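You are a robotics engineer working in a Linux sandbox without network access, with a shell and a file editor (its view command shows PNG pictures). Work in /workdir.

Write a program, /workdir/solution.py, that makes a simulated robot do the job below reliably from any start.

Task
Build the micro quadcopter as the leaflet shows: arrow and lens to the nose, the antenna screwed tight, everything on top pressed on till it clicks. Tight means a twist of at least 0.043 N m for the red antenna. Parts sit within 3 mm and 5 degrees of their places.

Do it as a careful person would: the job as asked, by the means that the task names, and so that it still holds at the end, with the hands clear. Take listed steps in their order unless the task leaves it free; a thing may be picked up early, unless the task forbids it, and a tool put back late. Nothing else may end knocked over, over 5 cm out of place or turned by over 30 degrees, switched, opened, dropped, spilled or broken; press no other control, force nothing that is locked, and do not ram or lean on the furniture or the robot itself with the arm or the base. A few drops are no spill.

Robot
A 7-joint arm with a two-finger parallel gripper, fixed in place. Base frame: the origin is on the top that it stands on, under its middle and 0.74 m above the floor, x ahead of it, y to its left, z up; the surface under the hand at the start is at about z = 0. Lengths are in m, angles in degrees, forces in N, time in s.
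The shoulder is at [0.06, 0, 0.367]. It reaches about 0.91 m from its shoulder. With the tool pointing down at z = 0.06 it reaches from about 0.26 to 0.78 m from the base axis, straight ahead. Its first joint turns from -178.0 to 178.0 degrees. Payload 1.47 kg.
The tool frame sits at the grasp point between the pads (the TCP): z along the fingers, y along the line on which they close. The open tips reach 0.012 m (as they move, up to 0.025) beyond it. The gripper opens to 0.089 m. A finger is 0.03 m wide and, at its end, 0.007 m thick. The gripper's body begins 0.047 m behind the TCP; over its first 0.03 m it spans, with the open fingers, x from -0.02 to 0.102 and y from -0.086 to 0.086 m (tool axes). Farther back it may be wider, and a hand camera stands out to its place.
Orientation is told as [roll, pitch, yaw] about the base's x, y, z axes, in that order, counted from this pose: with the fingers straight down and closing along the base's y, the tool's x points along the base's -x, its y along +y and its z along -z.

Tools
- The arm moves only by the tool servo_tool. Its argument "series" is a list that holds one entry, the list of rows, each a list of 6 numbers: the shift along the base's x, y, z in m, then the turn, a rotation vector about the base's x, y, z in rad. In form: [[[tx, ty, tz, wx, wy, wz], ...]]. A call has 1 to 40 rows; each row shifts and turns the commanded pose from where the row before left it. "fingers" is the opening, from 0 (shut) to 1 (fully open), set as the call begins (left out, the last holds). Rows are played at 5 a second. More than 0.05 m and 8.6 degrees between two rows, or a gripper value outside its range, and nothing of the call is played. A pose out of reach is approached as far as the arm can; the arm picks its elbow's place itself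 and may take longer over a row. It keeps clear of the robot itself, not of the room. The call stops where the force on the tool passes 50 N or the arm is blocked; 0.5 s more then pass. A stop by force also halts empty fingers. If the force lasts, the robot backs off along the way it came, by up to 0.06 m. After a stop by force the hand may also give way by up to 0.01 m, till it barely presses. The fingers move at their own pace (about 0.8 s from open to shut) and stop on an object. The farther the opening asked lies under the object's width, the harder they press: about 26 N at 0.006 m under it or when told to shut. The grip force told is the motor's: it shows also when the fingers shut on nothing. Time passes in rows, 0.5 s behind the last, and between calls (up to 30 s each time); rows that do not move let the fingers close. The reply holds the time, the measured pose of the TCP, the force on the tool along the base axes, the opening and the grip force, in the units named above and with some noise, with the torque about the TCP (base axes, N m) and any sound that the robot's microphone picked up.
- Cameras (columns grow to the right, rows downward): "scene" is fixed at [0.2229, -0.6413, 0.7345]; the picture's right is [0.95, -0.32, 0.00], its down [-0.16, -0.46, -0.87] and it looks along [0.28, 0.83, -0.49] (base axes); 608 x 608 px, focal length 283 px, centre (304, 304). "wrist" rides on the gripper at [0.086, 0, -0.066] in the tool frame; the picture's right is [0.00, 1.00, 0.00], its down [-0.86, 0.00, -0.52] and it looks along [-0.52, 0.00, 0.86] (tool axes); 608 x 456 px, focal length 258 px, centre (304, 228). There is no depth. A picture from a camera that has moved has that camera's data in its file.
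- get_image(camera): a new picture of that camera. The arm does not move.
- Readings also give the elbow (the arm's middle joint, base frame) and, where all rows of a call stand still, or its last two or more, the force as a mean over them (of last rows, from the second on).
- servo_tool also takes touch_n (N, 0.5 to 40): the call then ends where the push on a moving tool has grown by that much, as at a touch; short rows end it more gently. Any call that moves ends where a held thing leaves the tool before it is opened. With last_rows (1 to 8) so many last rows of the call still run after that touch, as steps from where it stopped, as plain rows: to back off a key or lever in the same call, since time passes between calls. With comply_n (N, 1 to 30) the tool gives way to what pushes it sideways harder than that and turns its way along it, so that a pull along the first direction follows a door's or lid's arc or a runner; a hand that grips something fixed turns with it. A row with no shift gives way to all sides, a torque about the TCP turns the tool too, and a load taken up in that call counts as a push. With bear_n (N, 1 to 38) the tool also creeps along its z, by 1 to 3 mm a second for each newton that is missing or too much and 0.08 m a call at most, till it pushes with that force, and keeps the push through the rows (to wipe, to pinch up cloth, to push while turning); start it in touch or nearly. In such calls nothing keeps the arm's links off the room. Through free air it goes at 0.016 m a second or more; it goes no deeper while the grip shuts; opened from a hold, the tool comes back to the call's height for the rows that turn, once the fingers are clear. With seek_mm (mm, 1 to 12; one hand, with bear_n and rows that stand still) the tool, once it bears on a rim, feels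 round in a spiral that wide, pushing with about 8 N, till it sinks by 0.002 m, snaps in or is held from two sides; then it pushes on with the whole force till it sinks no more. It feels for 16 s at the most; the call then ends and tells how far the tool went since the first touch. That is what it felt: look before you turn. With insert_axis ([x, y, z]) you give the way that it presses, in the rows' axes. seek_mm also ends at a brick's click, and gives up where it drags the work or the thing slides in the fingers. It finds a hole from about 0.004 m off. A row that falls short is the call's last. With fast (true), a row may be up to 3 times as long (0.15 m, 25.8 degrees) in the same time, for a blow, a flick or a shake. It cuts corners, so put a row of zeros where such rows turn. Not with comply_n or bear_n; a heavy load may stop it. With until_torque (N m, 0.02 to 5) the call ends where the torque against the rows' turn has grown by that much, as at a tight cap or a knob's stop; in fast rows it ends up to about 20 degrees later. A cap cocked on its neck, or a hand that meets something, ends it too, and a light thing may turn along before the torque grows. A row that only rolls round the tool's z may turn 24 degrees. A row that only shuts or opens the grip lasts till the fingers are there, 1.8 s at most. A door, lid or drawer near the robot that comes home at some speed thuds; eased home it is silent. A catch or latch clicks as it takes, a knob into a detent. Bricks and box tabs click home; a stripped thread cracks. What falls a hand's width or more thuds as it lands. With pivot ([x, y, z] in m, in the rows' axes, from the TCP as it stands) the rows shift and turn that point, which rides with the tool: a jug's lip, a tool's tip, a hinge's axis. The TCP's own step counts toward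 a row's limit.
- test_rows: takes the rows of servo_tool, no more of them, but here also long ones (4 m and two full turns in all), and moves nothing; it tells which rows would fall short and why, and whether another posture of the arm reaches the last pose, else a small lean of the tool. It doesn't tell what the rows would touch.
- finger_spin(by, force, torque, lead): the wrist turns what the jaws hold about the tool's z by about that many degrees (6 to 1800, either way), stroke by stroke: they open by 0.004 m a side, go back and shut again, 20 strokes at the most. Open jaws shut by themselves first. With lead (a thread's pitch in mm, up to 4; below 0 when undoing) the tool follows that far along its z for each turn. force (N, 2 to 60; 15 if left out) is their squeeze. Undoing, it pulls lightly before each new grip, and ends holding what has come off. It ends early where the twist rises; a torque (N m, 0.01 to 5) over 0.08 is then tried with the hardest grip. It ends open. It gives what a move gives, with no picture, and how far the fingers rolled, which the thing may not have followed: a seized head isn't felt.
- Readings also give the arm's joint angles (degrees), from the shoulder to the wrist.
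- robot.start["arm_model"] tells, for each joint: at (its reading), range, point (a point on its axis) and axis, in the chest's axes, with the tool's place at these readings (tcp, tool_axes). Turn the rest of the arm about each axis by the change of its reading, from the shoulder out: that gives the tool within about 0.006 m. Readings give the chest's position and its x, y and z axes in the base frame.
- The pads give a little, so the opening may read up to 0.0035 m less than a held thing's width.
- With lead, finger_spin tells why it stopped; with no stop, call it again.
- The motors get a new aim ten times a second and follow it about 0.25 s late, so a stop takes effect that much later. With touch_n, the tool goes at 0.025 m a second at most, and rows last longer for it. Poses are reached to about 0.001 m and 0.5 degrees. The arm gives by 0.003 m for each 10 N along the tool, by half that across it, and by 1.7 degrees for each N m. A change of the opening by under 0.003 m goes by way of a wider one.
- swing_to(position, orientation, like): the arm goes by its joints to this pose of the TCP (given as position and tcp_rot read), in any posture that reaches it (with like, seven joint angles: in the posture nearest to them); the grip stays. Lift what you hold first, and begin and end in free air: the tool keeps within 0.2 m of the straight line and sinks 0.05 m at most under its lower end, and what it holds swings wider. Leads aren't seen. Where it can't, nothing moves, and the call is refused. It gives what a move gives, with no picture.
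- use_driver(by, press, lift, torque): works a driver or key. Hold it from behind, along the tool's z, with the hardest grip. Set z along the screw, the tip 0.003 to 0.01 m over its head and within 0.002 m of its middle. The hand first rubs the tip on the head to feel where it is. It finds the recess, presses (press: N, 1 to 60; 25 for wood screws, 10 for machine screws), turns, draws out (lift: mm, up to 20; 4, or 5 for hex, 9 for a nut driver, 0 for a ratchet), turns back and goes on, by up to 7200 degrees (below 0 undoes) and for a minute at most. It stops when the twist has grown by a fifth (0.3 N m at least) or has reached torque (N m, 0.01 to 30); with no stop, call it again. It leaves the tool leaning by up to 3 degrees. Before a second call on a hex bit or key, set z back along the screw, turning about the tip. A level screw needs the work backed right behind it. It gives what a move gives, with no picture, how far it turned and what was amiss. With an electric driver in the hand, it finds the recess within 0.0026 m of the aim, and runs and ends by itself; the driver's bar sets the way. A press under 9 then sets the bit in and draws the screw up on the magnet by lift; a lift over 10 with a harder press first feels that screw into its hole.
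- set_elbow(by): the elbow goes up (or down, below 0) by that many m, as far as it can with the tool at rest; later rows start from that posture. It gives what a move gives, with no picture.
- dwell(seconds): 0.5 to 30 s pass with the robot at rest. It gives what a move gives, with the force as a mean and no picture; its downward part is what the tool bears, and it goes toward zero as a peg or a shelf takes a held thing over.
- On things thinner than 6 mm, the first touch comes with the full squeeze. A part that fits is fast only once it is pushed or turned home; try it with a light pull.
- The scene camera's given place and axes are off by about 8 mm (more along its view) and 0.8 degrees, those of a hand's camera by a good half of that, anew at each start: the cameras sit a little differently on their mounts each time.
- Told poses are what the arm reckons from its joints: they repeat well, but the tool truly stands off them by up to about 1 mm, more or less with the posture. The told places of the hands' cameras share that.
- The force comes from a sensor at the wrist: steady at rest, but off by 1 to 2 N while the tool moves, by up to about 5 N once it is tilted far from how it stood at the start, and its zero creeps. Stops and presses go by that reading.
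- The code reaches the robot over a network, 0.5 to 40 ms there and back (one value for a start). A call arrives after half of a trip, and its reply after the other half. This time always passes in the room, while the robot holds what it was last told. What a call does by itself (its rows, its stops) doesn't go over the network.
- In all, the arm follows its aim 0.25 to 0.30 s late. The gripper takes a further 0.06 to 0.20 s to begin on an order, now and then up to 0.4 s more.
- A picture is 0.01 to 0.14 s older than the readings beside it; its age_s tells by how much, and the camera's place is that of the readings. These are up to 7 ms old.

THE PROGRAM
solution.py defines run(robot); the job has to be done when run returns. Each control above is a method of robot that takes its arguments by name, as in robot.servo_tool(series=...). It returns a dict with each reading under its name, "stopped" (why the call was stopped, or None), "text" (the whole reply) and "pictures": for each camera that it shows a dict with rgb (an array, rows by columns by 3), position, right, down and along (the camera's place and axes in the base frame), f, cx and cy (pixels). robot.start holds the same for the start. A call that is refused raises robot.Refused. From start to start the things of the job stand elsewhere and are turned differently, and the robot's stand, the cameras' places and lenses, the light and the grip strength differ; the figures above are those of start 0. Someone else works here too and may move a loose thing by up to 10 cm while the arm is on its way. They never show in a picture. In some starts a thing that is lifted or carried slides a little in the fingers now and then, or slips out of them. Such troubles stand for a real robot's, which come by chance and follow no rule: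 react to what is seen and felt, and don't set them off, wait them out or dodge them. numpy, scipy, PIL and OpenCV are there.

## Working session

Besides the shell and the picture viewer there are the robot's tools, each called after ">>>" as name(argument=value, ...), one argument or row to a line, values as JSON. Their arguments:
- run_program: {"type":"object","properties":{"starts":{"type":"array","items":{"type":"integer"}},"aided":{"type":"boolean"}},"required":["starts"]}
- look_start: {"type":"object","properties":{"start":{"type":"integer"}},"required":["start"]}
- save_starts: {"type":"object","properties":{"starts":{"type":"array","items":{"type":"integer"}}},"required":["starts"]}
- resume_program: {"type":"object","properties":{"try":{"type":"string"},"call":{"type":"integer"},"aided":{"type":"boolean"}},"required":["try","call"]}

Start 0 reads:
clock: 0.0
position: [0.2432, 0.4276, 0.3767]
tcp_rot: [0.0, 0.0, -0.1]
force: [0.0, 0.0, 0.0]
moment: [0.0, 0.0, 0.0]
grip_width: 0.0887
finger_force: 0.1
joint angles: [58.3, -2.4, 8.3, 111.3, 0.4, 71.0, -113.4]
elbow: [0.0741, 0.038, 0.662]
chest position: [0.0, -0.0002, 0.3671]
chest axes: [[1.0, -0.0004, 0.0], [0.0004, 1.0, 0.0], [0.0, 0.0, 1.0]]
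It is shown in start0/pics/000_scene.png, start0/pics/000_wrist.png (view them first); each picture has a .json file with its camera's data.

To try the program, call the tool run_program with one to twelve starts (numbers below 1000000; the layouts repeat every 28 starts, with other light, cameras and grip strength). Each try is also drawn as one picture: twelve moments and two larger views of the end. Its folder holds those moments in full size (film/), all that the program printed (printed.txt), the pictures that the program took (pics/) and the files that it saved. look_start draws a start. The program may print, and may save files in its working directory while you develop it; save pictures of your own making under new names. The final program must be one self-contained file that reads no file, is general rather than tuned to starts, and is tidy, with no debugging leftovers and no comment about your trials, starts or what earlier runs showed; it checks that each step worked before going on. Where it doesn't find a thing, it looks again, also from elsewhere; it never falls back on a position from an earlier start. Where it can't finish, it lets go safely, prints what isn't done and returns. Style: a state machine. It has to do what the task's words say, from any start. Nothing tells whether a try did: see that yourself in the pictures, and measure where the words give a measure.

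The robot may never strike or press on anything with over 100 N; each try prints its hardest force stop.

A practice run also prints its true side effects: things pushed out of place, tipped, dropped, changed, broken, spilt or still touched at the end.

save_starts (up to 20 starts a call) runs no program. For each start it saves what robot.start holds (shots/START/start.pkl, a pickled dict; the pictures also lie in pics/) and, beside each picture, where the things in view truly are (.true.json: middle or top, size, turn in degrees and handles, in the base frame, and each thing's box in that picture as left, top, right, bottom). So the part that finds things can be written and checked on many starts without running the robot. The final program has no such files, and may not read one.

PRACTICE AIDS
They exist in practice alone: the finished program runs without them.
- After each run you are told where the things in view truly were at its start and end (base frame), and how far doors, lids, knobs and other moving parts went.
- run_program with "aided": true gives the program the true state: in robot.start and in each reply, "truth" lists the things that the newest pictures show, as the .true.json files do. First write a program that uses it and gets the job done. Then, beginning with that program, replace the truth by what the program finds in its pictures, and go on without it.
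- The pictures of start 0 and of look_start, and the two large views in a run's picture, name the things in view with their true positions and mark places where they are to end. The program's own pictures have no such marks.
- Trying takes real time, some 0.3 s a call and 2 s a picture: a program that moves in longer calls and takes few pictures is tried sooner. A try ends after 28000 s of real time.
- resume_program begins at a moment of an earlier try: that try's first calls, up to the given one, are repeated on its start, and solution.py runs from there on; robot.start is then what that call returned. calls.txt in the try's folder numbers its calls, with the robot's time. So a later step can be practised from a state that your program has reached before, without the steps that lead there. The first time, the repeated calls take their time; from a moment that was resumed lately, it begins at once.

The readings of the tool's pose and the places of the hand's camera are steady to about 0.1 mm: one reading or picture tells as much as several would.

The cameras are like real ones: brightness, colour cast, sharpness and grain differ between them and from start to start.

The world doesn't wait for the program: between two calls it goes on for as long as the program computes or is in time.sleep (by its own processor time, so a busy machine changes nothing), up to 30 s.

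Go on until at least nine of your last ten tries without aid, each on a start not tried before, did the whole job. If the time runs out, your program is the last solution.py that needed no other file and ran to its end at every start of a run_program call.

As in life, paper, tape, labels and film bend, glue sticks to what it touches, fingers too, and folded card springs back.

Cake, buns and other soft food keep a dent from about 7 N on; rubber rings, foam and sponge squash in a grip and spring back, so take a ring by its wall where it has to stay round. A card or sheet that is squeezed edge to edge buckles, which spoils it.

```bash
cd /workdir && ls -laR . | head -50 && cat start0/pics/*.json
```

```text
.:
total 16
drwxr-xr-x  4 agent agent 4096 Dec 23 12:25 .
drwxr-xr-x 22 root  root  4096 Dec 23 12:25 ..
drwxr-xr-x  2 agent agent 4096 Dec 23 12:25 pics
drwxr-xr-x  3 agent agent 4096 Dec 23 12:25 start0

./pics:
total 8
drwxr-xr-x 2 agent agent 4096 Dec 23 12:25 .
drwxr-xr-x 4 agent agent 4096 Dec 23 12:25 ..

./start0:
total 12
drwxr-xr-x 3 agent agent 4096 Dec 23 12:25 .
drwxr-xr-x 4 agent agent 4096 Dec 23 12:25 ..
drwxr-xr-x 2 agent agent 4096 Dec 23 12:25 pics

./start0/pics:
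total 944
drwxr-xr-x 2 agent agent   4096 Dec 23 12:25 .
drwxr-xr-x 3 agent agent   4096 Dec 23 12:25 ..
-rw-r--r-- 1 agent agent    198 Jan  1  1970 000_scene.json
-rw-r--r-- 1 agent agent 541604 Jan  1  1970 000_scene.png
-rw-r--r-- 1 agent agent    189 Jan  1  1970 000_wrist.json
-rw-r--r-- 1 agent agent 402521 Jan  1  1970 000_wrist.png
{"position": [0.2229, -0.6413, 0.7345], "right": [0.9471, -0.321, 0.0], "down": [-0.1558, -0.4596, -0.8743], "along": [0.2807, 0.8281, -0.4853], "f": 282.7, "cx": 304.0, "cy": 304.0, "age_s": 0.042}{"position": [0.158, 0.427, 0.443], "right": [0.0003, 1.0, 0.0002], "down": [0.8561, -0.0003, 0.5168], "along": [0.5168, 0.0, -0.8561], "f": 257.6, "cx": 304.0, "cy": 228.0, "age_s": 0.026}
```

View /workdir/start0/pics/000_scene.png

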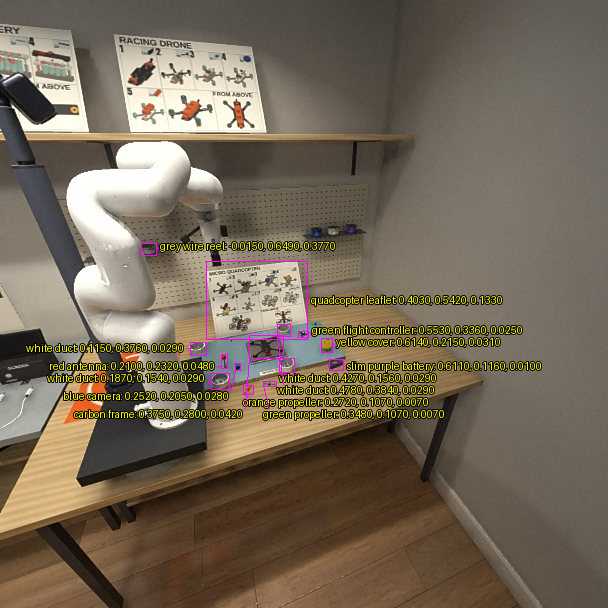

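View /workdir/start0/pics/000_wrist.png

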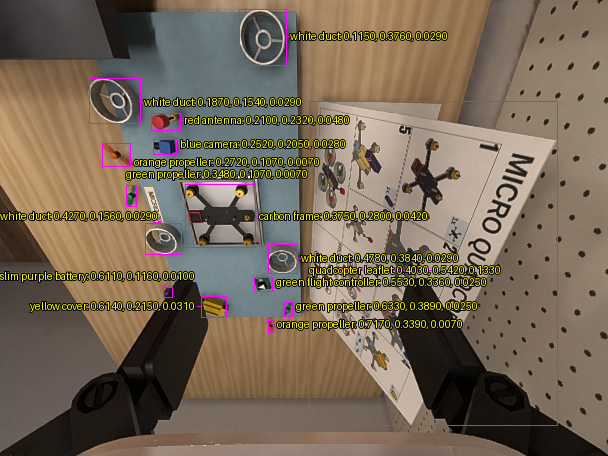

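>>> save_starts(
  starts=[0,1,2,3,4,5,6,7,8,9,10,11,12,13,14,15,16,17,18,19],
)

```text
shots/0: start.pkl, pics/000_scene.true.json, pics/000_wrist.true.json
shots/1: start.pkl, pics/000_scene.true.json, pics/000_wrist.true.json
shots/2: start.pkl, pics/000_scene.true.json, pics/000_wrist.true.json
shots/3: start.pkl, pics/000_scene.true.json, pics/000_wrist.true.json
shots/4: start.pkl, pics/000_scene.true.json, pics/000_wrist.true.json
shots/5: start.pkl, pics/000_scene.true.json, pics/000_wrist.true.json
shots/6: start.pkl, pics/000_scene.true.json, pics/000_wrist.true.json
shots/7: start.pkl, pics/000_scene.true.json, pics/000_wrist.true.json
shots/8: start.pkl, pics/000_scene.true.json, pics/000_wrist.true.json
shots/9: start.pkl, pics/000_scene.true.json, pics/000_wrist.true.json
shots/10: start.pkl, pics/000_scene.true.json, pics/000_wrist.true.json
shots/11: start.pkl, pics/000_scene.true.json, pics/000_wrist.true.json
shots/12: start.pkl, pics/000_scene.true.json, pics/000_wrist.true.json
shots/13: start.pkl, pics/000_scene.true.json, pics/000_wrist.true.json
shots/14: start.pkl, pics/000_scene.true.json, pics/000_wrist.true.json
shots/15: start.pkl, pics/000_scene.true.json, pics/000_wrist.true.json
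shots/16: start.pkl, pics/000_scene.true.json, pics/000_wrist.true.json
shots/17: start.pkl, pics/000_scene.true.json, pics/000_wrist.true.json
shots/18: start.pkl, pics/000_scene.true.json, pics/000_wrist.true.json
shots/19: start.pkl, pics/000_scene.true.json, pics/000_wrist.true.json
```

```bash
cd /workdir && ls -R shots | head -30; nproc; free -g; python3 -c "import cv2, scipy, numpy; print(cv2.__version__, scipy.__version__, numpy.__version__)"; pip list 2>/dev/null
```

```text
shots:
0
1
10
11
12
13
14
15
16
17
18
19
2
3
4
5
6
7
8
9

shots/0:
pics
start.pkl

shots/0/pics:
000_scene.json
000_scene.png
000_scene.true.json
2
               total        used        free      shared  buff/cache   available
Mem:               3           0           3           0           0           3
Swap:              0           0           0
4.12.0 1.16.1 2.3.5
```

```bash
cd /workdir && mkdir -p tmp && python3 -c "
import pickle, numpy as np
from PIL import Image
ims=[]
for i in range(12):
    s=pickle.load(open(f'shots/{i}/start.pkl','rb'))
    ims.append(s['pictures']['wrist']['rgb'])
    print(i, s['position'], s['tcp_rot'], s['joint angles'], s['pictures']['wrist']['f'], s['chest position'], s['pictures']['scene']['position'])
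M=np.vstack([np.hstack(ims[r*3:r*3+3]) for r in range(4)])
Image.fromarray(M).save('tmp/m.png')
"
python3 -c "
import json
for i in range(20):
    t=json.load(open(f'/workdir/shots/{i}/pics/000_wrist.true.json'))['things']
    print(i, [(x['name'],x['centre'],x['yaw'],x['foot_top_z'][0]) for x in t if 'frame' in x['name'] or 'leaflet' in x['name']], len(t), sorted(set(x['name'] for x in t)))
"
```

```text
0 [0.2432, 0.4276, 0.3767] [0.0, 0.0, -0.1] [58.3, -2.4, 8.3, 111.3, 0.4, 71.0, -113.4] 257.6 [0.0, -0.0002, 0.3671] [ 0.2229 -0.6413  0.7345]
1 [0.367, 0.1366, 0.3686] [0.0, 0.0, -0.1] [62.7, -33.2, -31.4, 135.6, -17.3, 74.3, -139.5] 257.6 [-0.0, -0.0001, 0.367] [ 1.0114 -0.1668  0.6845]
2 [0.3355, 0.1416, 0.3304] [0.0, 0.1, -0.2] [57.8, -35.9, -26.1, 145.1, -16.1, 68.9, -137.7] 257.6 [-0.0001, -0.0001, 0.3671] [ 0.5659 -0.175   1.3299]
3 [0.4516, -0.103, 0.302] [0.0, -0.1, 0.1] [-103.4, -54.0, 70.6, 128.5, 50.6, 81.0, 124.8] 257.6 [0.0001, 0.0, 0.3671] [0.4244 0.6693 1.3431]
4 [0.3004, 0.3254, 0.3562] [0.0, 0.0, 0.0] [46.8, -13.6, 6.2, 126.3, 1.6, 67.2, -127.7] 257.6 [0.0, 0.0, 0.3669] [ 0.4821 -0.0909  1.0245]
5 [0.4545, 0.2796, 0.324] [0.0, 0.2, 0.0] [26.4, 3.0, 9.1, 113.9, -0.4, 63.2, -144.3] 257.6 [0.0001, -0.0001, 0.3668] [ 0.3949 -0.1335  1.3681]
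6 [0.4365, 0.3079, 0.34] [0.0, 0.0, -0.1] [32.2, 2.7, 7.2, 111.7, -0.4, 65.6, -140.4] 257.6 [0.0001, 0.0001, 0.3671] [ 0.5102 -0.0791  1.0161]
7 [0.2194, 0.3263, 0.3088] [-0.1, 0.0, 0.0] [56.5, -19.5, 7.0, 139.5, 2.7, 60.0, -118.3] 257.6 [-0.0, 0.0, 0.3669] [ 0.5762 -0.1264  1.0242]
8 [0.2922, -0.2206, 0.355] [0.0, 0.0, 0.0] [-50.2, -30.8, 5.6, 140.6, 3.0, 70.1, 133.5] 257.6 [-0.0, 0.0002, 0.3671] [ 0.3568 -0.3715  1.0293]
9 [0.1432, 0.3266, 0.2939] [0.0, 0.0, 0.0] [69.0, -24.0, 6.2, 145.8, 3.0, 58.1, -106.8] 257.6 [0.0002, 0.0001, 0.3669] [ 0.6059 -0.0719  0.9599]
10 [0.2458, 0.3453, 0.2982] [0.0, 0.0, 0.0] [54.8, -13.0, 6.6, 135.5, 1.7, 57.4, -119.7] 257.6 [-0.0001, -0.0, 0.3669] [0.5117 0.0531 1.0348]
11 [0.4573, 0.071, 0.3543] [0.0, 0.0, -0.1] [91.9, -42.9, -64.2, 124.0, -38.4, 80.6, -137.2] 257.6 [-0.0, 0.0001, 0.367] [ 0.7776 -0.0983  0.9621]
0 [('quadcopter leaflet', [0.403, 0.542, 0.133], -2.0, 0.0), ('carbon frame', [0.375, 0.28, 0.042], 0.0, 0.026)] 16 ['blue camera', 'carbon frame', 'green flight controller', 'green propeller', 'grey wire reel', 'orange propeller', 'quadcopter leaflet', 'red antenna', 'slim purple battery', 'white duct', 'yellow cover']
1 [('carbon frame', [0.425, 0.28, 0.042], 0.0, 0.026)] 15 ['blue camera', 'blue jig board', 'carbon frame', 'green flight controller', 'green propeller', 'orange propeller', 'red antenna', 'slim purple battery', 'white duct', 'yellow cover']
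2 [('carbon frame', [0.325, 0.28, 0.042], 0.0, 0.026)] 13 ['blue camera', 'blue jig board', 'carbon frame', 'green flight controller', 'green propeller', 'orange propeller', 'red antenna', 'slim purple battery', 'white duct', 'yellow cover']
3 [('quadcopter leaflet', [0.676, -0.035, 0.133], -136.0, 0.0), ('carbon frame', [0.499, 0.173, 0.042], -135.0, 0.026)] 16 ['blue camera', 'blue jig board', 'carbon frame', 'green flight controller', 'green propeller', 'orange propeller', 'quadcopter leaflet', 'red antenna', 'slim purple battery', 'white duct', 'yellow cover']
4 [('carbon frame', [0.425, 0.28, 0.042], 0.0, 0.026), ('quadcopter leaflet', [0.409, 0.535, 0.133], 1.0, 0.0)] 16 ['blue camera', 'blue jig board', 'carbon frame', 'green flight controller', 'green propeller', 'orange propeller', 'quadcopter leaflet', 'red antenna', 'slim purple battery', 'white duct', 'yellow cover']
5 [('carbon frame', [0.425, 0.28, 0.042], 0.0, 0.026), ('quadcopter leaflet', [0.437, 0.547, 0.133], -1.0, 0.0)] 15 ['blue camera', 'blue jig board', 'carbon frame', 'green flight controller', 'green propeller', 'orange propeller', 'quadcopter leaflet', 'slim purple battery', 'white duct', 'yellow cover']
6 [('carbon frame', [0.475, 0.28, 0.042], 0.0, 0.026), ('quadcopter leaflet', [0.49, 0.538, 0.133], -1.0, 0.0)] 16 ['blue camera', 'blue jig board', 'carbon frame', 'green flight controller', 'green propeller', 'orange propeller', 'quadcopter leaflet', 'red antenna', 'slim purple battery', 'white duct', 'yellow cover']
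7 [('carbon frame', [0.475, 0.23, 0.042], 0.0, 0.026), ('quadcopter leaflet', [0.499, 0.502, 0.133], 1.0, 0.0)] 16 ['blue camera', 'carbon frame', 'green flight controller', 'green propeller', 'landing pad', 'orange propeller', 'quadcopter leaflet', 'red antenna', 'slim purple battery', 'white duct', 'yellow cover']
8 [('carbon frame', [0.463, -0.067, 0.042], -45.0, 0.026)] 15 ['blue camera', 'blue jig board', 'carbon frame', 'green flight controller', 'green propeller', 'orange propeller', 'red antenna', 'slim purple battery', 'white duct', 'yellow cover']
9 [('carbon frame', [0.425, 0.28, 0.042], 0.0, 0.026)] 16 ['blue camera', 'blue jig board', 'carbon frame', 'green flight controller', 'green propeller', 'landing pad', 'orange propeller', 'red antenna', 'slim purple battery', 'white duct', 'yellow cover']
10 [('carbon frame', [0.475, 0.28, 0.042], 0.0, 0.026), ('quadcopter leaflet', [0.49, 0.553, 0.133], -2.0, 0.0)] 16 ['blue camera', 'blue jig board', 'carbon frame', 'green flight controller', 'green propeller', 'orange propeller', 'quadcopter leaflet', 'red antenna', 'slim purple battery', 'white duct', 'yellow cover']
11 [('carbon frame', [0.525, 0.23, 0.042], 0.0, 0.026)] 15 ['blue camera', 'blue jig board', 'carbon frame', 'green flight controller', 'green propeller', 'orange propeller', 'red antenna', 'slim purple battery', 'white duct', 'yellow cover']
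12 [('carbon frame', [0.425, 0.28, 0.042], 0.0, 0.026), ('quadcopter leaflet', [0.539, 0.545, 0.133], -4.0, 0.0)] 16 ['blue camera', 'blue jig board', 'carbon frame', 'green flight controller', 'green propeller', 'orange propeller', 'quadcopter leaflet', 'red antenna', 'slim purple battery', 'white duct', 'yellow cover']
13 [('carbon frame', [0.475, 0.23, 0.042], 0.0, 0.026)] 15 ['blue camera', 'blue jig board', 'carbon frame', 'green flight controller', 'green propeller', 'orange propeller', 'red antenna', 'slim purple battery', 'white duct', 'yellow cover']
14 [('carbon frame', [0.475, 0.28, 0.042], 0.0, 0.026)] 15 ['blue camera', 'blue jig board', 'carbon frame', 'green flight controller', 'green propeller', 'orange propeller', 'red antenna', 'slim purple battery', 'white duct', 'yellow cover']
15 [('carbon frame', [0.475, 0.23, 0.042], 0.0, 0.026), ('quadcopter leaflet', [0.577, 0.505, 0.133], -1.0, 0.0)] 16 ['blue camera', 'blue jig board', 'carbon frame', 'green flight controller', 'green propeller', 'orange propeller', 'quadcopter leaflet', 'red antenna', 'slim purple battery', 'white duct', 'yellow cover']
16 [] 13 ['blue camera', 'green flight controller', 'green propeller', 'orange propeller', 'red antenna', 'slim purple battery', 'white duct', 'yellow cover']
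17 [] 13 ['blue camera', 'green flight controller', 'green propeller', 'orange propeller', 'red antenna', 'slim purple battery', 'white duct', 'yellow cover']
18 [('carbon frame', [0.375, 0.28, 0.042], 0.0, 0.026), ('quadcopter leaflet', [0.447, 0.551, 0.133], 3.0, 0.0)] 16 ['blue camera', 'blue jig board', 'carbon frame', 'green flight controller', 'green propeller', 'orange propeller', 'quadcopter leaflet', 'red antenna', 'slim purple battery', 'white duct', 'yellow cover']
19 [('carbon frame', [0.425, 0.28, 0.042], 0.0, 0.026), ('quadcopter leaflet', [0.404, 0.552, 0.133], -2.0, 0.0)] 16 ['blue camera', 'blue jig board', 'carbon frame', 'green flight controller', 'green propeller', 'orange propeller', 'quadcopter leaflet', 'red antenna', 'slim purple battery', 'white duct', 'yellow cover']
```

View /workdir/tmp/m.png

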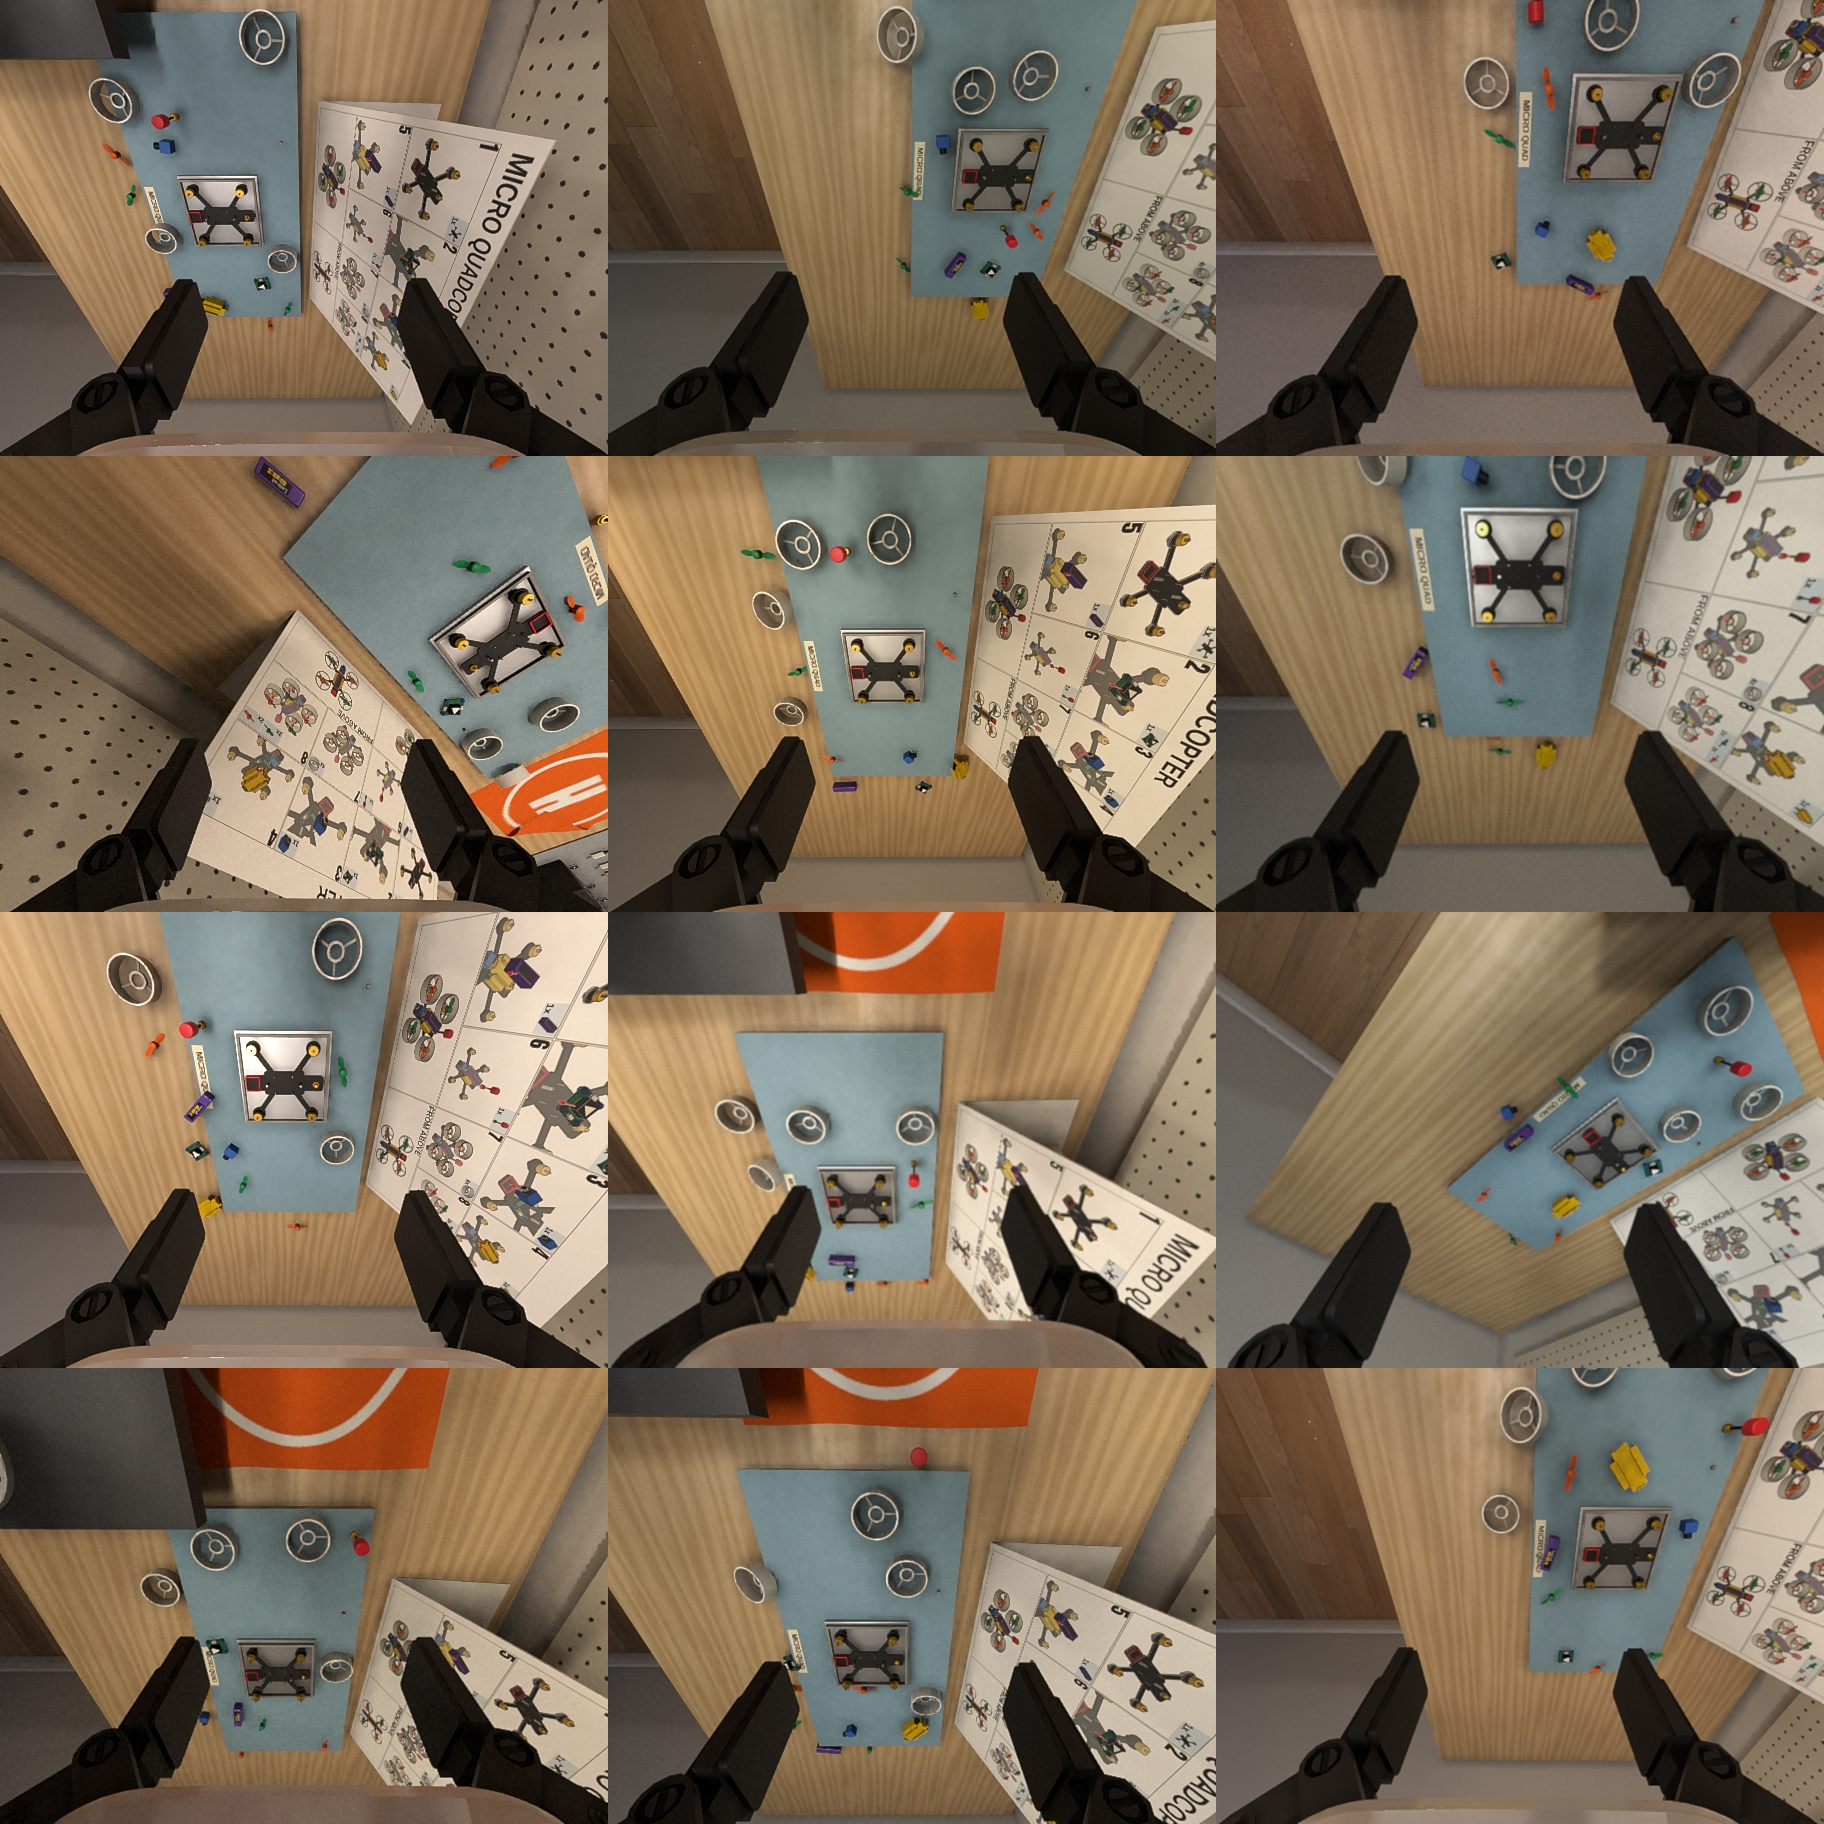

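>>> save_starts(
  starts=[20,21,22,23,24,25,26,27,28,29,30,31,32,33,34,35,36,37,38,39],
)

```text
shots/20: start.pkl, pics/000_scene.true.json, pics/000_wrist.true.json
shots/21: start.pkl, pics/000_scene.true.json, pics/000_wrist.true.json
shots/22: start.pkl, pics/000_scene.true.json, pics/000_wrist.true.json
shots/23: start.pkl, pics/000_scene.true.json, pics/000_wrist.true.json
shots/24: start.pkl, pics/000_scene.true.json, pics/000_wrist.true.json
shots/25: start.pkl, pics/000_scene.true.json, pics/000_wrist.true.json
shots/26: start.pkl, pics/000_scene.true.json, pics/000_wrist.true.json
shots/27: start.pkl, pics/000_scene.true.json, pics/000_wrist.true.json
shots/28: start.pkl, pics/000_scene.true.json, pics/000_wrist.true.json
shots/29: start.pkl, pics/000_scene.true.json, pics/000_wrist.true.json
shots/30: start.pkl, pics/000_scene.true.json, pics/000_wrist.true.json
shots/31: start.pkl, pics/000_scene.true.json, pics/000_wrist.true.json
shots/32: start.pkl, pics/000_scene.true.json, pics/000_wrist.true.json
shots/33: start.pkl, pics/000_scene.true.json, pics/000_wrist.true.json
shots/34: start.pkl, pics/000_scene.true.json, pics/000_wrist.true.json
shots/35: start.pkl, pics/000_scene.true.json, pics/000_wrist.true.json
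shots/36: start.pkl, pics/000_scene.true.json, pics/000_wrist.true.json
shots/37: start.pkl, pics/000_scene.true.json, pics/000_wrist.true.json
shots/38: start.pkl, pics/000_scene.true.json, pics/000_wrist.true.json
shots/39: start.pkl, pics/000_scene.true.json, pics/000_wrist.true.json
```

```bash
cd /workdir && cat > tmp/tab.py <<'E'
import json,pickle,numpy as np
from scipy.spatial.transform import Rotation as Rot
R0=np.diag([-1.,1,-1])
for i in range(40):
    s=pickle.load(open(f'shots/{i}/start.pkl','rb'))
    T={}
    for c in ('wrist','scene'):
        for x in json.load(open(f'shots/{i}/pics/000_{c}.true.json'))['things']:
            T[(x['name'],tuple(x['centre']))]=x
    w=s['pictures']['wrist']
    R=Rot.from_euler('xyz',s['tcp_rot'],degrees=True).as_matrix()@R0
    p=R.T@(np.array(w['position'])-s['position'])
    print(i,s['position'],'cam',p.round(4),(R.T@w['along']).round(3),w['f'],w['rgb'].shape, 'scene',s['pictures']['scene']['position'],s['pictures']['scene']['f'])
    print('    ',[(x['name'],x['centre'],x['yaw']) for x in T.values() if any(k in x['name'] for k in('frame','leaflet','jig'))], len(T))
E
python3 tmp/tab.py
```

```text
0 [0.2432, 0.4276, 0.3767] cam [ 0.0852 -0.0007 -0.0663] [-0.517  0.001  0.856] 257.6 (456, 608, 3) scene [ 0.2229 -0.6413  0.7345] 282.7
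     [('quadcopter leaflet', [0.403, 0.542, 0.133], -2.0), ('carbon frame', [0.375, 0.28, 0.042], 0.0)] 16
1 [0.367, 0.1366, 0.3686] cam [ 0.0854 -0.0006 -0.0662] [-0.515  0.001  0.857] 257.6 (456, 608, 3) scene [ 1.0114 -0.1668  0.6845] 665.7
     [('carbon frame', [0.425, 0.28, 0.042], 0.0), ('blue jig board', [0.425, 0.28, 0.017], 0.0)] 15
2 [0.3355, 0.1416, 0.3304] cam [ 0.0858 -0.0008 -0.0662] [-0.517 -0.001  0.856] 257.6 (456, 608, 3) scene [ 0.5659 -0.175   1.3299] 835.2
     [('carbon frame', [0.325, 0.28, 0.042], 0.0), ('blue jig board', [0.325, 0.28, 0.017], 0.0)] 13
3 [0.4516, -0.103, 0.302] cam [ 0.087   0.0008 -0.0665] [-0.515 -0.002  0.857] 257.6 (456, 608, 3) scene [0.4244 0.6693 1.3431] 835.2
     [('quadcopter leaflet', [0.676, -0.035, 0.133], -136.0), ('carbon frame', [0.499, 0.173, 0.042], -135.0), ('blue jig board', [0.499, 0.173, 0.017], -135.0)] 16
4 [0.3004, 0.3254, 0.3562] cam [ 0.0854  0.0006 -0.0661] [-0.517 -0.001  0.856] 257.6 (456, 608, 3) scene [ 0.4821 -0.0909  1.0245] 689.0
     [('carbon frame', [0.425, 0.28, 0.042], 0.0), ('quadcopter leaflet', [0.409, 0.535, 0.133], 1.0), ('blue jig board', [0.425, 0.28, 0.017], 0.0)] 16
5 [0.4545, 0.2796, 0.324] cam [ 0.0868  0.0008 -0.0659] [-0.518 -0.002  0.856] 257.6 (456, 608, 3) scene [ 0.3949 -0.1335  1.3681] 835.2
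     [('carbon frame', [0.425, 0.28, 0.042], 0.0), ('blue jig board', [0.425, 0.28, 0.017], 0.0), ('quadcopter leaflet', [0.437, 0.547, 0.133], -1.0)] 15
6 [0.4365, 0.3079, 0.34] cam [ 0.0859 -0.0012 -0.066 ] [-0.518  0.     0.856] 257.6 (456, 608, 3) scene [ 0.5102 -0.0791  1.0161] 680.0
     [('carbon frame', [0.475, 0.28, 0.042], 0.0), ('blue jig board', [0.475, 0.28, 0.017], 0.0), ('quadcopter leaflet', [0.49, 0.538, 0.133], -1.0)] 16
7 [0.2194, 0.3263, 0.3088] cam [ 0.0847 -0.0009 -0.0644] [-0.517  0.001  0.856] 257.6 (456, 608, 3) scene [ 0.5762 -0.1264  1.0242] 654.1
     [('carbon frame', [0.475, 0.23, 0.042], 0.0), ('quadcopter leaflet', [0.499, 0.502, 0.133], 1.0)] 16
8 [0.2922, -0.2206, 0.355] cam [ 0.0862 -0.001  -0.0659] [-0.518 -0.     0.856] 257.6 (456, 608, 3) scene [ 0.3568 -0.3715  1.0293] 665.5
     [('carbon frame', [0.463, -0.067, 0.042], -45.0), ('blue jig board', [0.463, -0.067, 0.017], -45.0)] 15
9 [0.1432, 0.3266, 0.2939] cam [ 0.0876 -0.0006 -0.0663] [-0.517 -0.001  0.856] 257.6 (456, 608, 3) scene [ 0.6059 -0.0719  0.9599] 711.5
     [('carbon frame', [0.425, 0.28, 0.042], 0.0), ('blue jig board', [0.425, 0.28, 0.017], 0.0)] 16
10 [0.2458, 0.3453, 0.2982] cam [ 0.0859  0.0008 -0.0663] [-0.518 -0.     0.856] 257.6 (456, 608, 3) scene [0.5117 0.0531 1.0348] 668.7
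     [('carbon frame', [0.475, 0.28, 0.042], 0.0), ('blue jig board', [0.475, 0.28, 0.017], 0.0), ('quadcopter leaflet', [0.49, 0.553, 0.133], -2.0)] 16
11 [0.4573, 0.071, 0.3543] cam [ 0.0861  0.0008 -0.0661] [-0.517  0.001  0.856] 257.6 (456, 608, 3) scene [ 0.7776 -0.0983  0.9621] 606.9
     [('carbon frame', [0.525, 0.23, 0.042], 0.0), ('blue jig board', [0.525, 0.23, 0.017], 0.0)] 15
12 [0.2524, 0.4438, 0.3282] cam [ 0.0862  0.0013 -0.0661] [-0.517 -0.001  0.856] 257.6 (456, 608, 3) scene [ 0.5664 -0.1135  0.9586] 636.3
     [('carbon frame', [0.425, 0.28, 0.042], 0.0), ('quadcopter leaflet', [0.539, 0.545, 0.133], -4.0), ('blue jig board', [0.425, 0.28, 0.017], 0.0)] 16
13 [0.4565, 0.0773, 0.3477] cam [ 0.0853  0.     -0.066 ] [-0.517  0.001  0.856] 257.6 (456, 608, 3) scene [ 0.6723 -0.0482  1.038 ] 614.4
     [('carbon frame', [0.475, 0.23, 0.042], 0.0), ('blue jig board', [0.475, 0.23, 0.017], 0.0)] 15
14 [0.3899, 0.2044, 0.3742] cam [ 0.085  -0.0003 -0.0665] [-0.517 -0.002  0.856] 257.6 (456, 608, 3) scene [0.9513 0.0224 0.8453] 647.0
     [('carbon frame', [0.475, 0.28, 0.042], 0.0), ('blue jig board', [0.475, 0.28, 0.017], 0.0)] 15
15 [0.3562, 0.2924, 0.2992] cam [ 0.087  -0.001  -0.0662] [-0.517 -0.001  0.856] 257.6 (456, 608, 3) scene [ 0.756  -0.0481  1.0351] 628.1
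     [('carbon frame', [0.475, 0.23, 0.042], 0.0), ('blue jig board', [0.475, 0.23, 0.017], 0.0), ('quadcopter leaflet', [0.577, 0.505, 0.133], -1.0)] 16
16 [0.4448, -0.1268, 0.3771] cam [ 0.0873 -0.0003 -0.066 ] [-0.518  0.003  0.855] 257.6 (456, 608, 3) scene [ 0.6818 -0.036   1.0203] 751.6
     [] 13
17 [0.4586, -0.0632, 0.3439] cam [ 0.0877 -0.0001 -0.0663] [-0.517 -0.     0.856] 257.6 (456, 608, 3) scene [0.6117 0.0193 1.0197] 570.9
     [] 13
18 [0.2724, 0.2823, 0.3372] cam [ 0.0864 -0.0007 -0.0662] [-0.517  0.001  0.856] 257.6 (456, 608, 3) scene [ 0.4866 -0.0889  0.984 ] 597.5
     [('carbon frame', [0.375, 0.28, 0.042], 0.0), ('blue jig board', [0.375, 0.28, 0.017], 0.0), ('quadcopter leaflet', [0.447, 0.551, 0.133], 3.0)] 16
19 [0.4103, 0.3417, 0.3477] cam [ 0.0874  0.0001 -0.0661] [-0.518  0.001  0.855] 257.6 (456, 608, 3) scene [ 0.905  -0.3029  0.7829] 600.4
     [('carbon frame', [0.425, 0.28, 0.042], 0.0), ('quadcopter leaflet', [0.404, 0.552, 0.133], -2.0), ('blue jig board', [0.425, 0.28, 0.017], 0.0)] 16
20 [0.3196, 0.2207, 0.2828] cam [ 0.0864  0.001  -0.0661] [-0.517 -0.001  0.856] 257.6 (456, 608, 3) scene [0.7599 0.0234 0.9751] 654.6
     [('carbon frame', [0.375, 0.28, 0.042], 0.0), ('blue jig board', [0.375, 0.28, 0.017], 0.0), ('quadcopter leaflet', [0.373, 0.56, 0.133], 2.0)] 16
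21 [0.4566, -0.0736, 0.286] cam [ 0.0854 -0.0002 -0.066 ] [-0.519  0.     0.855] 257.6 (456, 608, 3) scene [ 0.7323 -0.059   1.0031] 538.8
     [('carbon frame', [0.475, 0.28, 0.042], 0.0), ('blue jig board', [0.475, 0.28, 0.017], 0.0)] 15
22 [0.2739, 0.2376, 0.3066] cam [ 0.0855 -0.0011 -0.0662] [-0.518 -0.     0.856] 257.6 (456, 608, 3) scene [ 0.5429 -0.0967  1.0174] 650.9
     [('carbon frame', [0.475, 0.23, 0.042], 0.0), ('blue jig board', [0.475, 0.23, 0.017], 0.0), ('quadcopter leaflet', [0.464, 0.49, 0.133], 1.0)] 16
23 [0.1768, 0.4296, 0.2914] cam [ 0.0883 -0.001  -0.0647] [-0.517  0.001  0.856] 257.6 (456, 608, 3) scene [ 0.3959 -0.033   1.0068] 654.2
     [('quadcopter leaflet', [0.306, 0.566, 0.133], -1.0), ('carbon frame', [0.325, 0.28, 0.042], 0.0), ('blue jig board', [0.325, 0.28, 0.017], 0.0)] 16
24 [0.366, 0.1234, 0.3789] cam [ 0.0876  0.     -0.0661] [-0.518 -0.002  0.855] 257.6 (456, 608, 3) scene [ 0.3145 -0.1659  1.3671] 835.2
     [('carbon frame', [0.375, 0.23, 0.042], 0.0), ('blue jig board', [0.375, 0.23, 0.017], 0.0)] 15
25 [-0.0937, -0.3452, 0.3341] cam [ 0.0865  0.0008 -0.0662] [-0.518  0.     0.856] 257.6 (456, 608, 3) scene [-0.0139 -0.581   1.0228] 586.6
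     [] 13
26 [0.3451, 0.0865, 0.3494] cam [ 0.0821  0.0011 -0.0585] [-0.517 -0.     0.856] 257.6 (456, 608, 3) scene [ 0.7513 -0.1107  1.336 ] 819.9
     [('carbon frame', [0.425, 0.28, 0.042], 0.0), ('blue jig board', [0.425, 0.28, 0.017], 0.0)] 15
27 [0.3324, 0.2976, 0.2882] cam [ 0.0853  0.0012 -0.0663] [-0.516 -0.     0.857] 257.6 (456, 608, 3) scene [ 0.7289 -0.2556  0.8481] 767.3
     [('carbon frame', [0.375, 0.28, 0.042], 0.0), ('blue jig board', [0.375, 0.28, 0.017], 0.0), ('quadcopter leaflet', [0.367, 0.55, 0.133], -4.0)] 16
28 [0.3767, 0.1072, 0.3415] cam [ 0.087   0.0008 -0.0664] [-0.518  0.     0.856] 257.6 (456, 608, 3) scene [0.2654 0.0225 1.0429] 533.4
     [('carbon frame', [0.375, 0.28, 0.042], 0.0), ('blue jig board', [0.375, 0.28, 0.017], 0.0)] 15
29 [0.3768, 0.3693, 0.3283] cam [ 0.0868 -0.0011 -0.066 ] [-0.517 -0.     0.856] 257.6 (456, 608, 3) scene [ 0.3578 -0.0313  0.9864] 708.2
     [('carbon frame', [0.425, 0.28, 0.042], 0.0), ('quadcopter leaflet', [0.437, 0.565, 0.133], 1.0), ('blue jig board', [0.425, 0.28, 0.017], 0.0)] 16
30 [0.4345, -0.1603, 0.362] cam [ 0.0855 -0.0014 -0.0659] [-0.518  0.003  0.856] 257.6 (456, 608, 3) scene [ 0.6527 -0.0092  0.9807] 606.4
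     [] 13
31 [0.3202, 0.3497, 0.331] cam [ 0.0862 -0.0013 -0.0661] [-0.516  0.     0.856] 257.6 (456, 608, 3) scene [0.3308 0.3807 1.058 ] 651.1
     [('carbon frame', [0.499, 0.173, 0.042], -135.0), ('blue jig board', [0.499, 0.173, 0.017], -135.0)] 15
32 [0.2569, 0.3286, 0.3189] cam [ 0.0876  0.0001 -0.0661] [-0.516  0.001  0.856] 257.6 (456, 608, 3) scene [ 0.359  -0.1553  0.9914] 631.9
     [('carbon frame', [0.425, 0.28, 0.042], 0.0), ('quadcopter leaflet', [0.409, 0.534, 0.133], 1.0), ('blue jig board', [0.425, 0.28, 0.017], 0.0)] 16
33 [0.4337, -0.161, 0.328] cam [ 0.0872 -0.0009 -0.066 ] [-0.517 -0.001  0.856] 257.6 (456, 608, 3) scene [ 0.4294 -0.0432  1.0373] 679.9
     [] 13
34 [0.5035, 0.0319, 0.3405] cam [ 0.0876  0.0006 -0.066 ] [-0.517 -0.001  0.856] 257.6 (456, 608, 3) scene [ 0.8032 -0.0504  0.9729] 633.9
     [('carbon frame', [0.475, 0.28, 0.042], 0.0), ('blue jig board', [0.475, 0.28, 0.017], 0.0)] 15
35 [0.4245, 0.3239, 0.3273] cam [ 0.0851  0.0001 -0.0662] [-0.517  0.     0.856] 257.6 (456, 608, 3) scene [ 0.427  -0.0425  1.021 ] 558.8
     [('quadcopter leaflet', [0.498, 0.502, 0.133], 1.0), ('carbon frame', [0.475, 0.23, 0.042], 0.0), ('blue jig board', [0.475, 0.23, 0.017], 0.0)] 16
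36 [0.3323, -0.3584, 0.3416] cam [ 0.087  -0.0006 -0.0664] [-0.516  0.     0.856] 257.6 (456, 608, 3) scene [ 0.3785 -0.3469  1.0344] 662.9
     [('carbon frame', [0.463, -0.067, 0.042], -45.0)] 14
37 [0.415, 0.2032, 0.3731] cam [ 0.0853 -0.0003 -0.0663] [-0.516  0.001  0.856] 257.6 (456, 608, 3) scene [0.5636 0.0286 0.9939] 701.3
     [('carbon frame', [0.425, 0.28, 0.042], 0.0), ('blue jig board', [0.425, 0.28, 0.017], 0.0), ('quadcopter leaflet', [0.459, 0.548, 0.133], -4.0)] 15
38 [0.2579, 0.4114, 0.3229] cam [ 0.0872  0.0006 -0.0662] [-0.517 -0.001  0.856] 257.6 (456, 608, 3) scene [0.7294 0.0112 0.9948] 525.3
     [('quadcopter leaflet', [0.49, 0.553, 0.133], -2.0), ('carbon frame', [0.475, 0.28, 0.042], 0.0), ('blue jig board', [0.475, 0.28, 0.017], 0.0)] 16
39 [0.4446, -0.1288, 0.3625] cam [ 0.0858 -0.0014 -0.0661] [-0.519  0.001  0.855] 257.6 (456, 608, 3) scene [0.5003 0.008  1.0219] 653.4
     [] 13
```

>>> look_start(
  start=5,
)

```text
clock: 0.0
position: [0.4545, 0.2796, 0.324]
tcp_rot: [0.0, 0.2, 0.0]
force: [0.0, 0.0, 0.0]
moment: [0.0, 0.0, 0.0]
grip_width: 0.0888
finger_force: 0.0
joint angles: [26.4, 3.0, 9.1, 113.9, -0.4, 63.2, -144.3]
elbow: [0.1168, 0.0371, 0.657]
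chest position: [0.0001, -0.0001, 0.3668]
chest axes: [[1.0, -0.0004, 0.0], [0.0004, 1.0, 0.0], [0.0, 0.0, 1.0]]
pictures: runs/003_start5/pics/000_scene.png, runs/003_start5/pics/000_wrist.png
```

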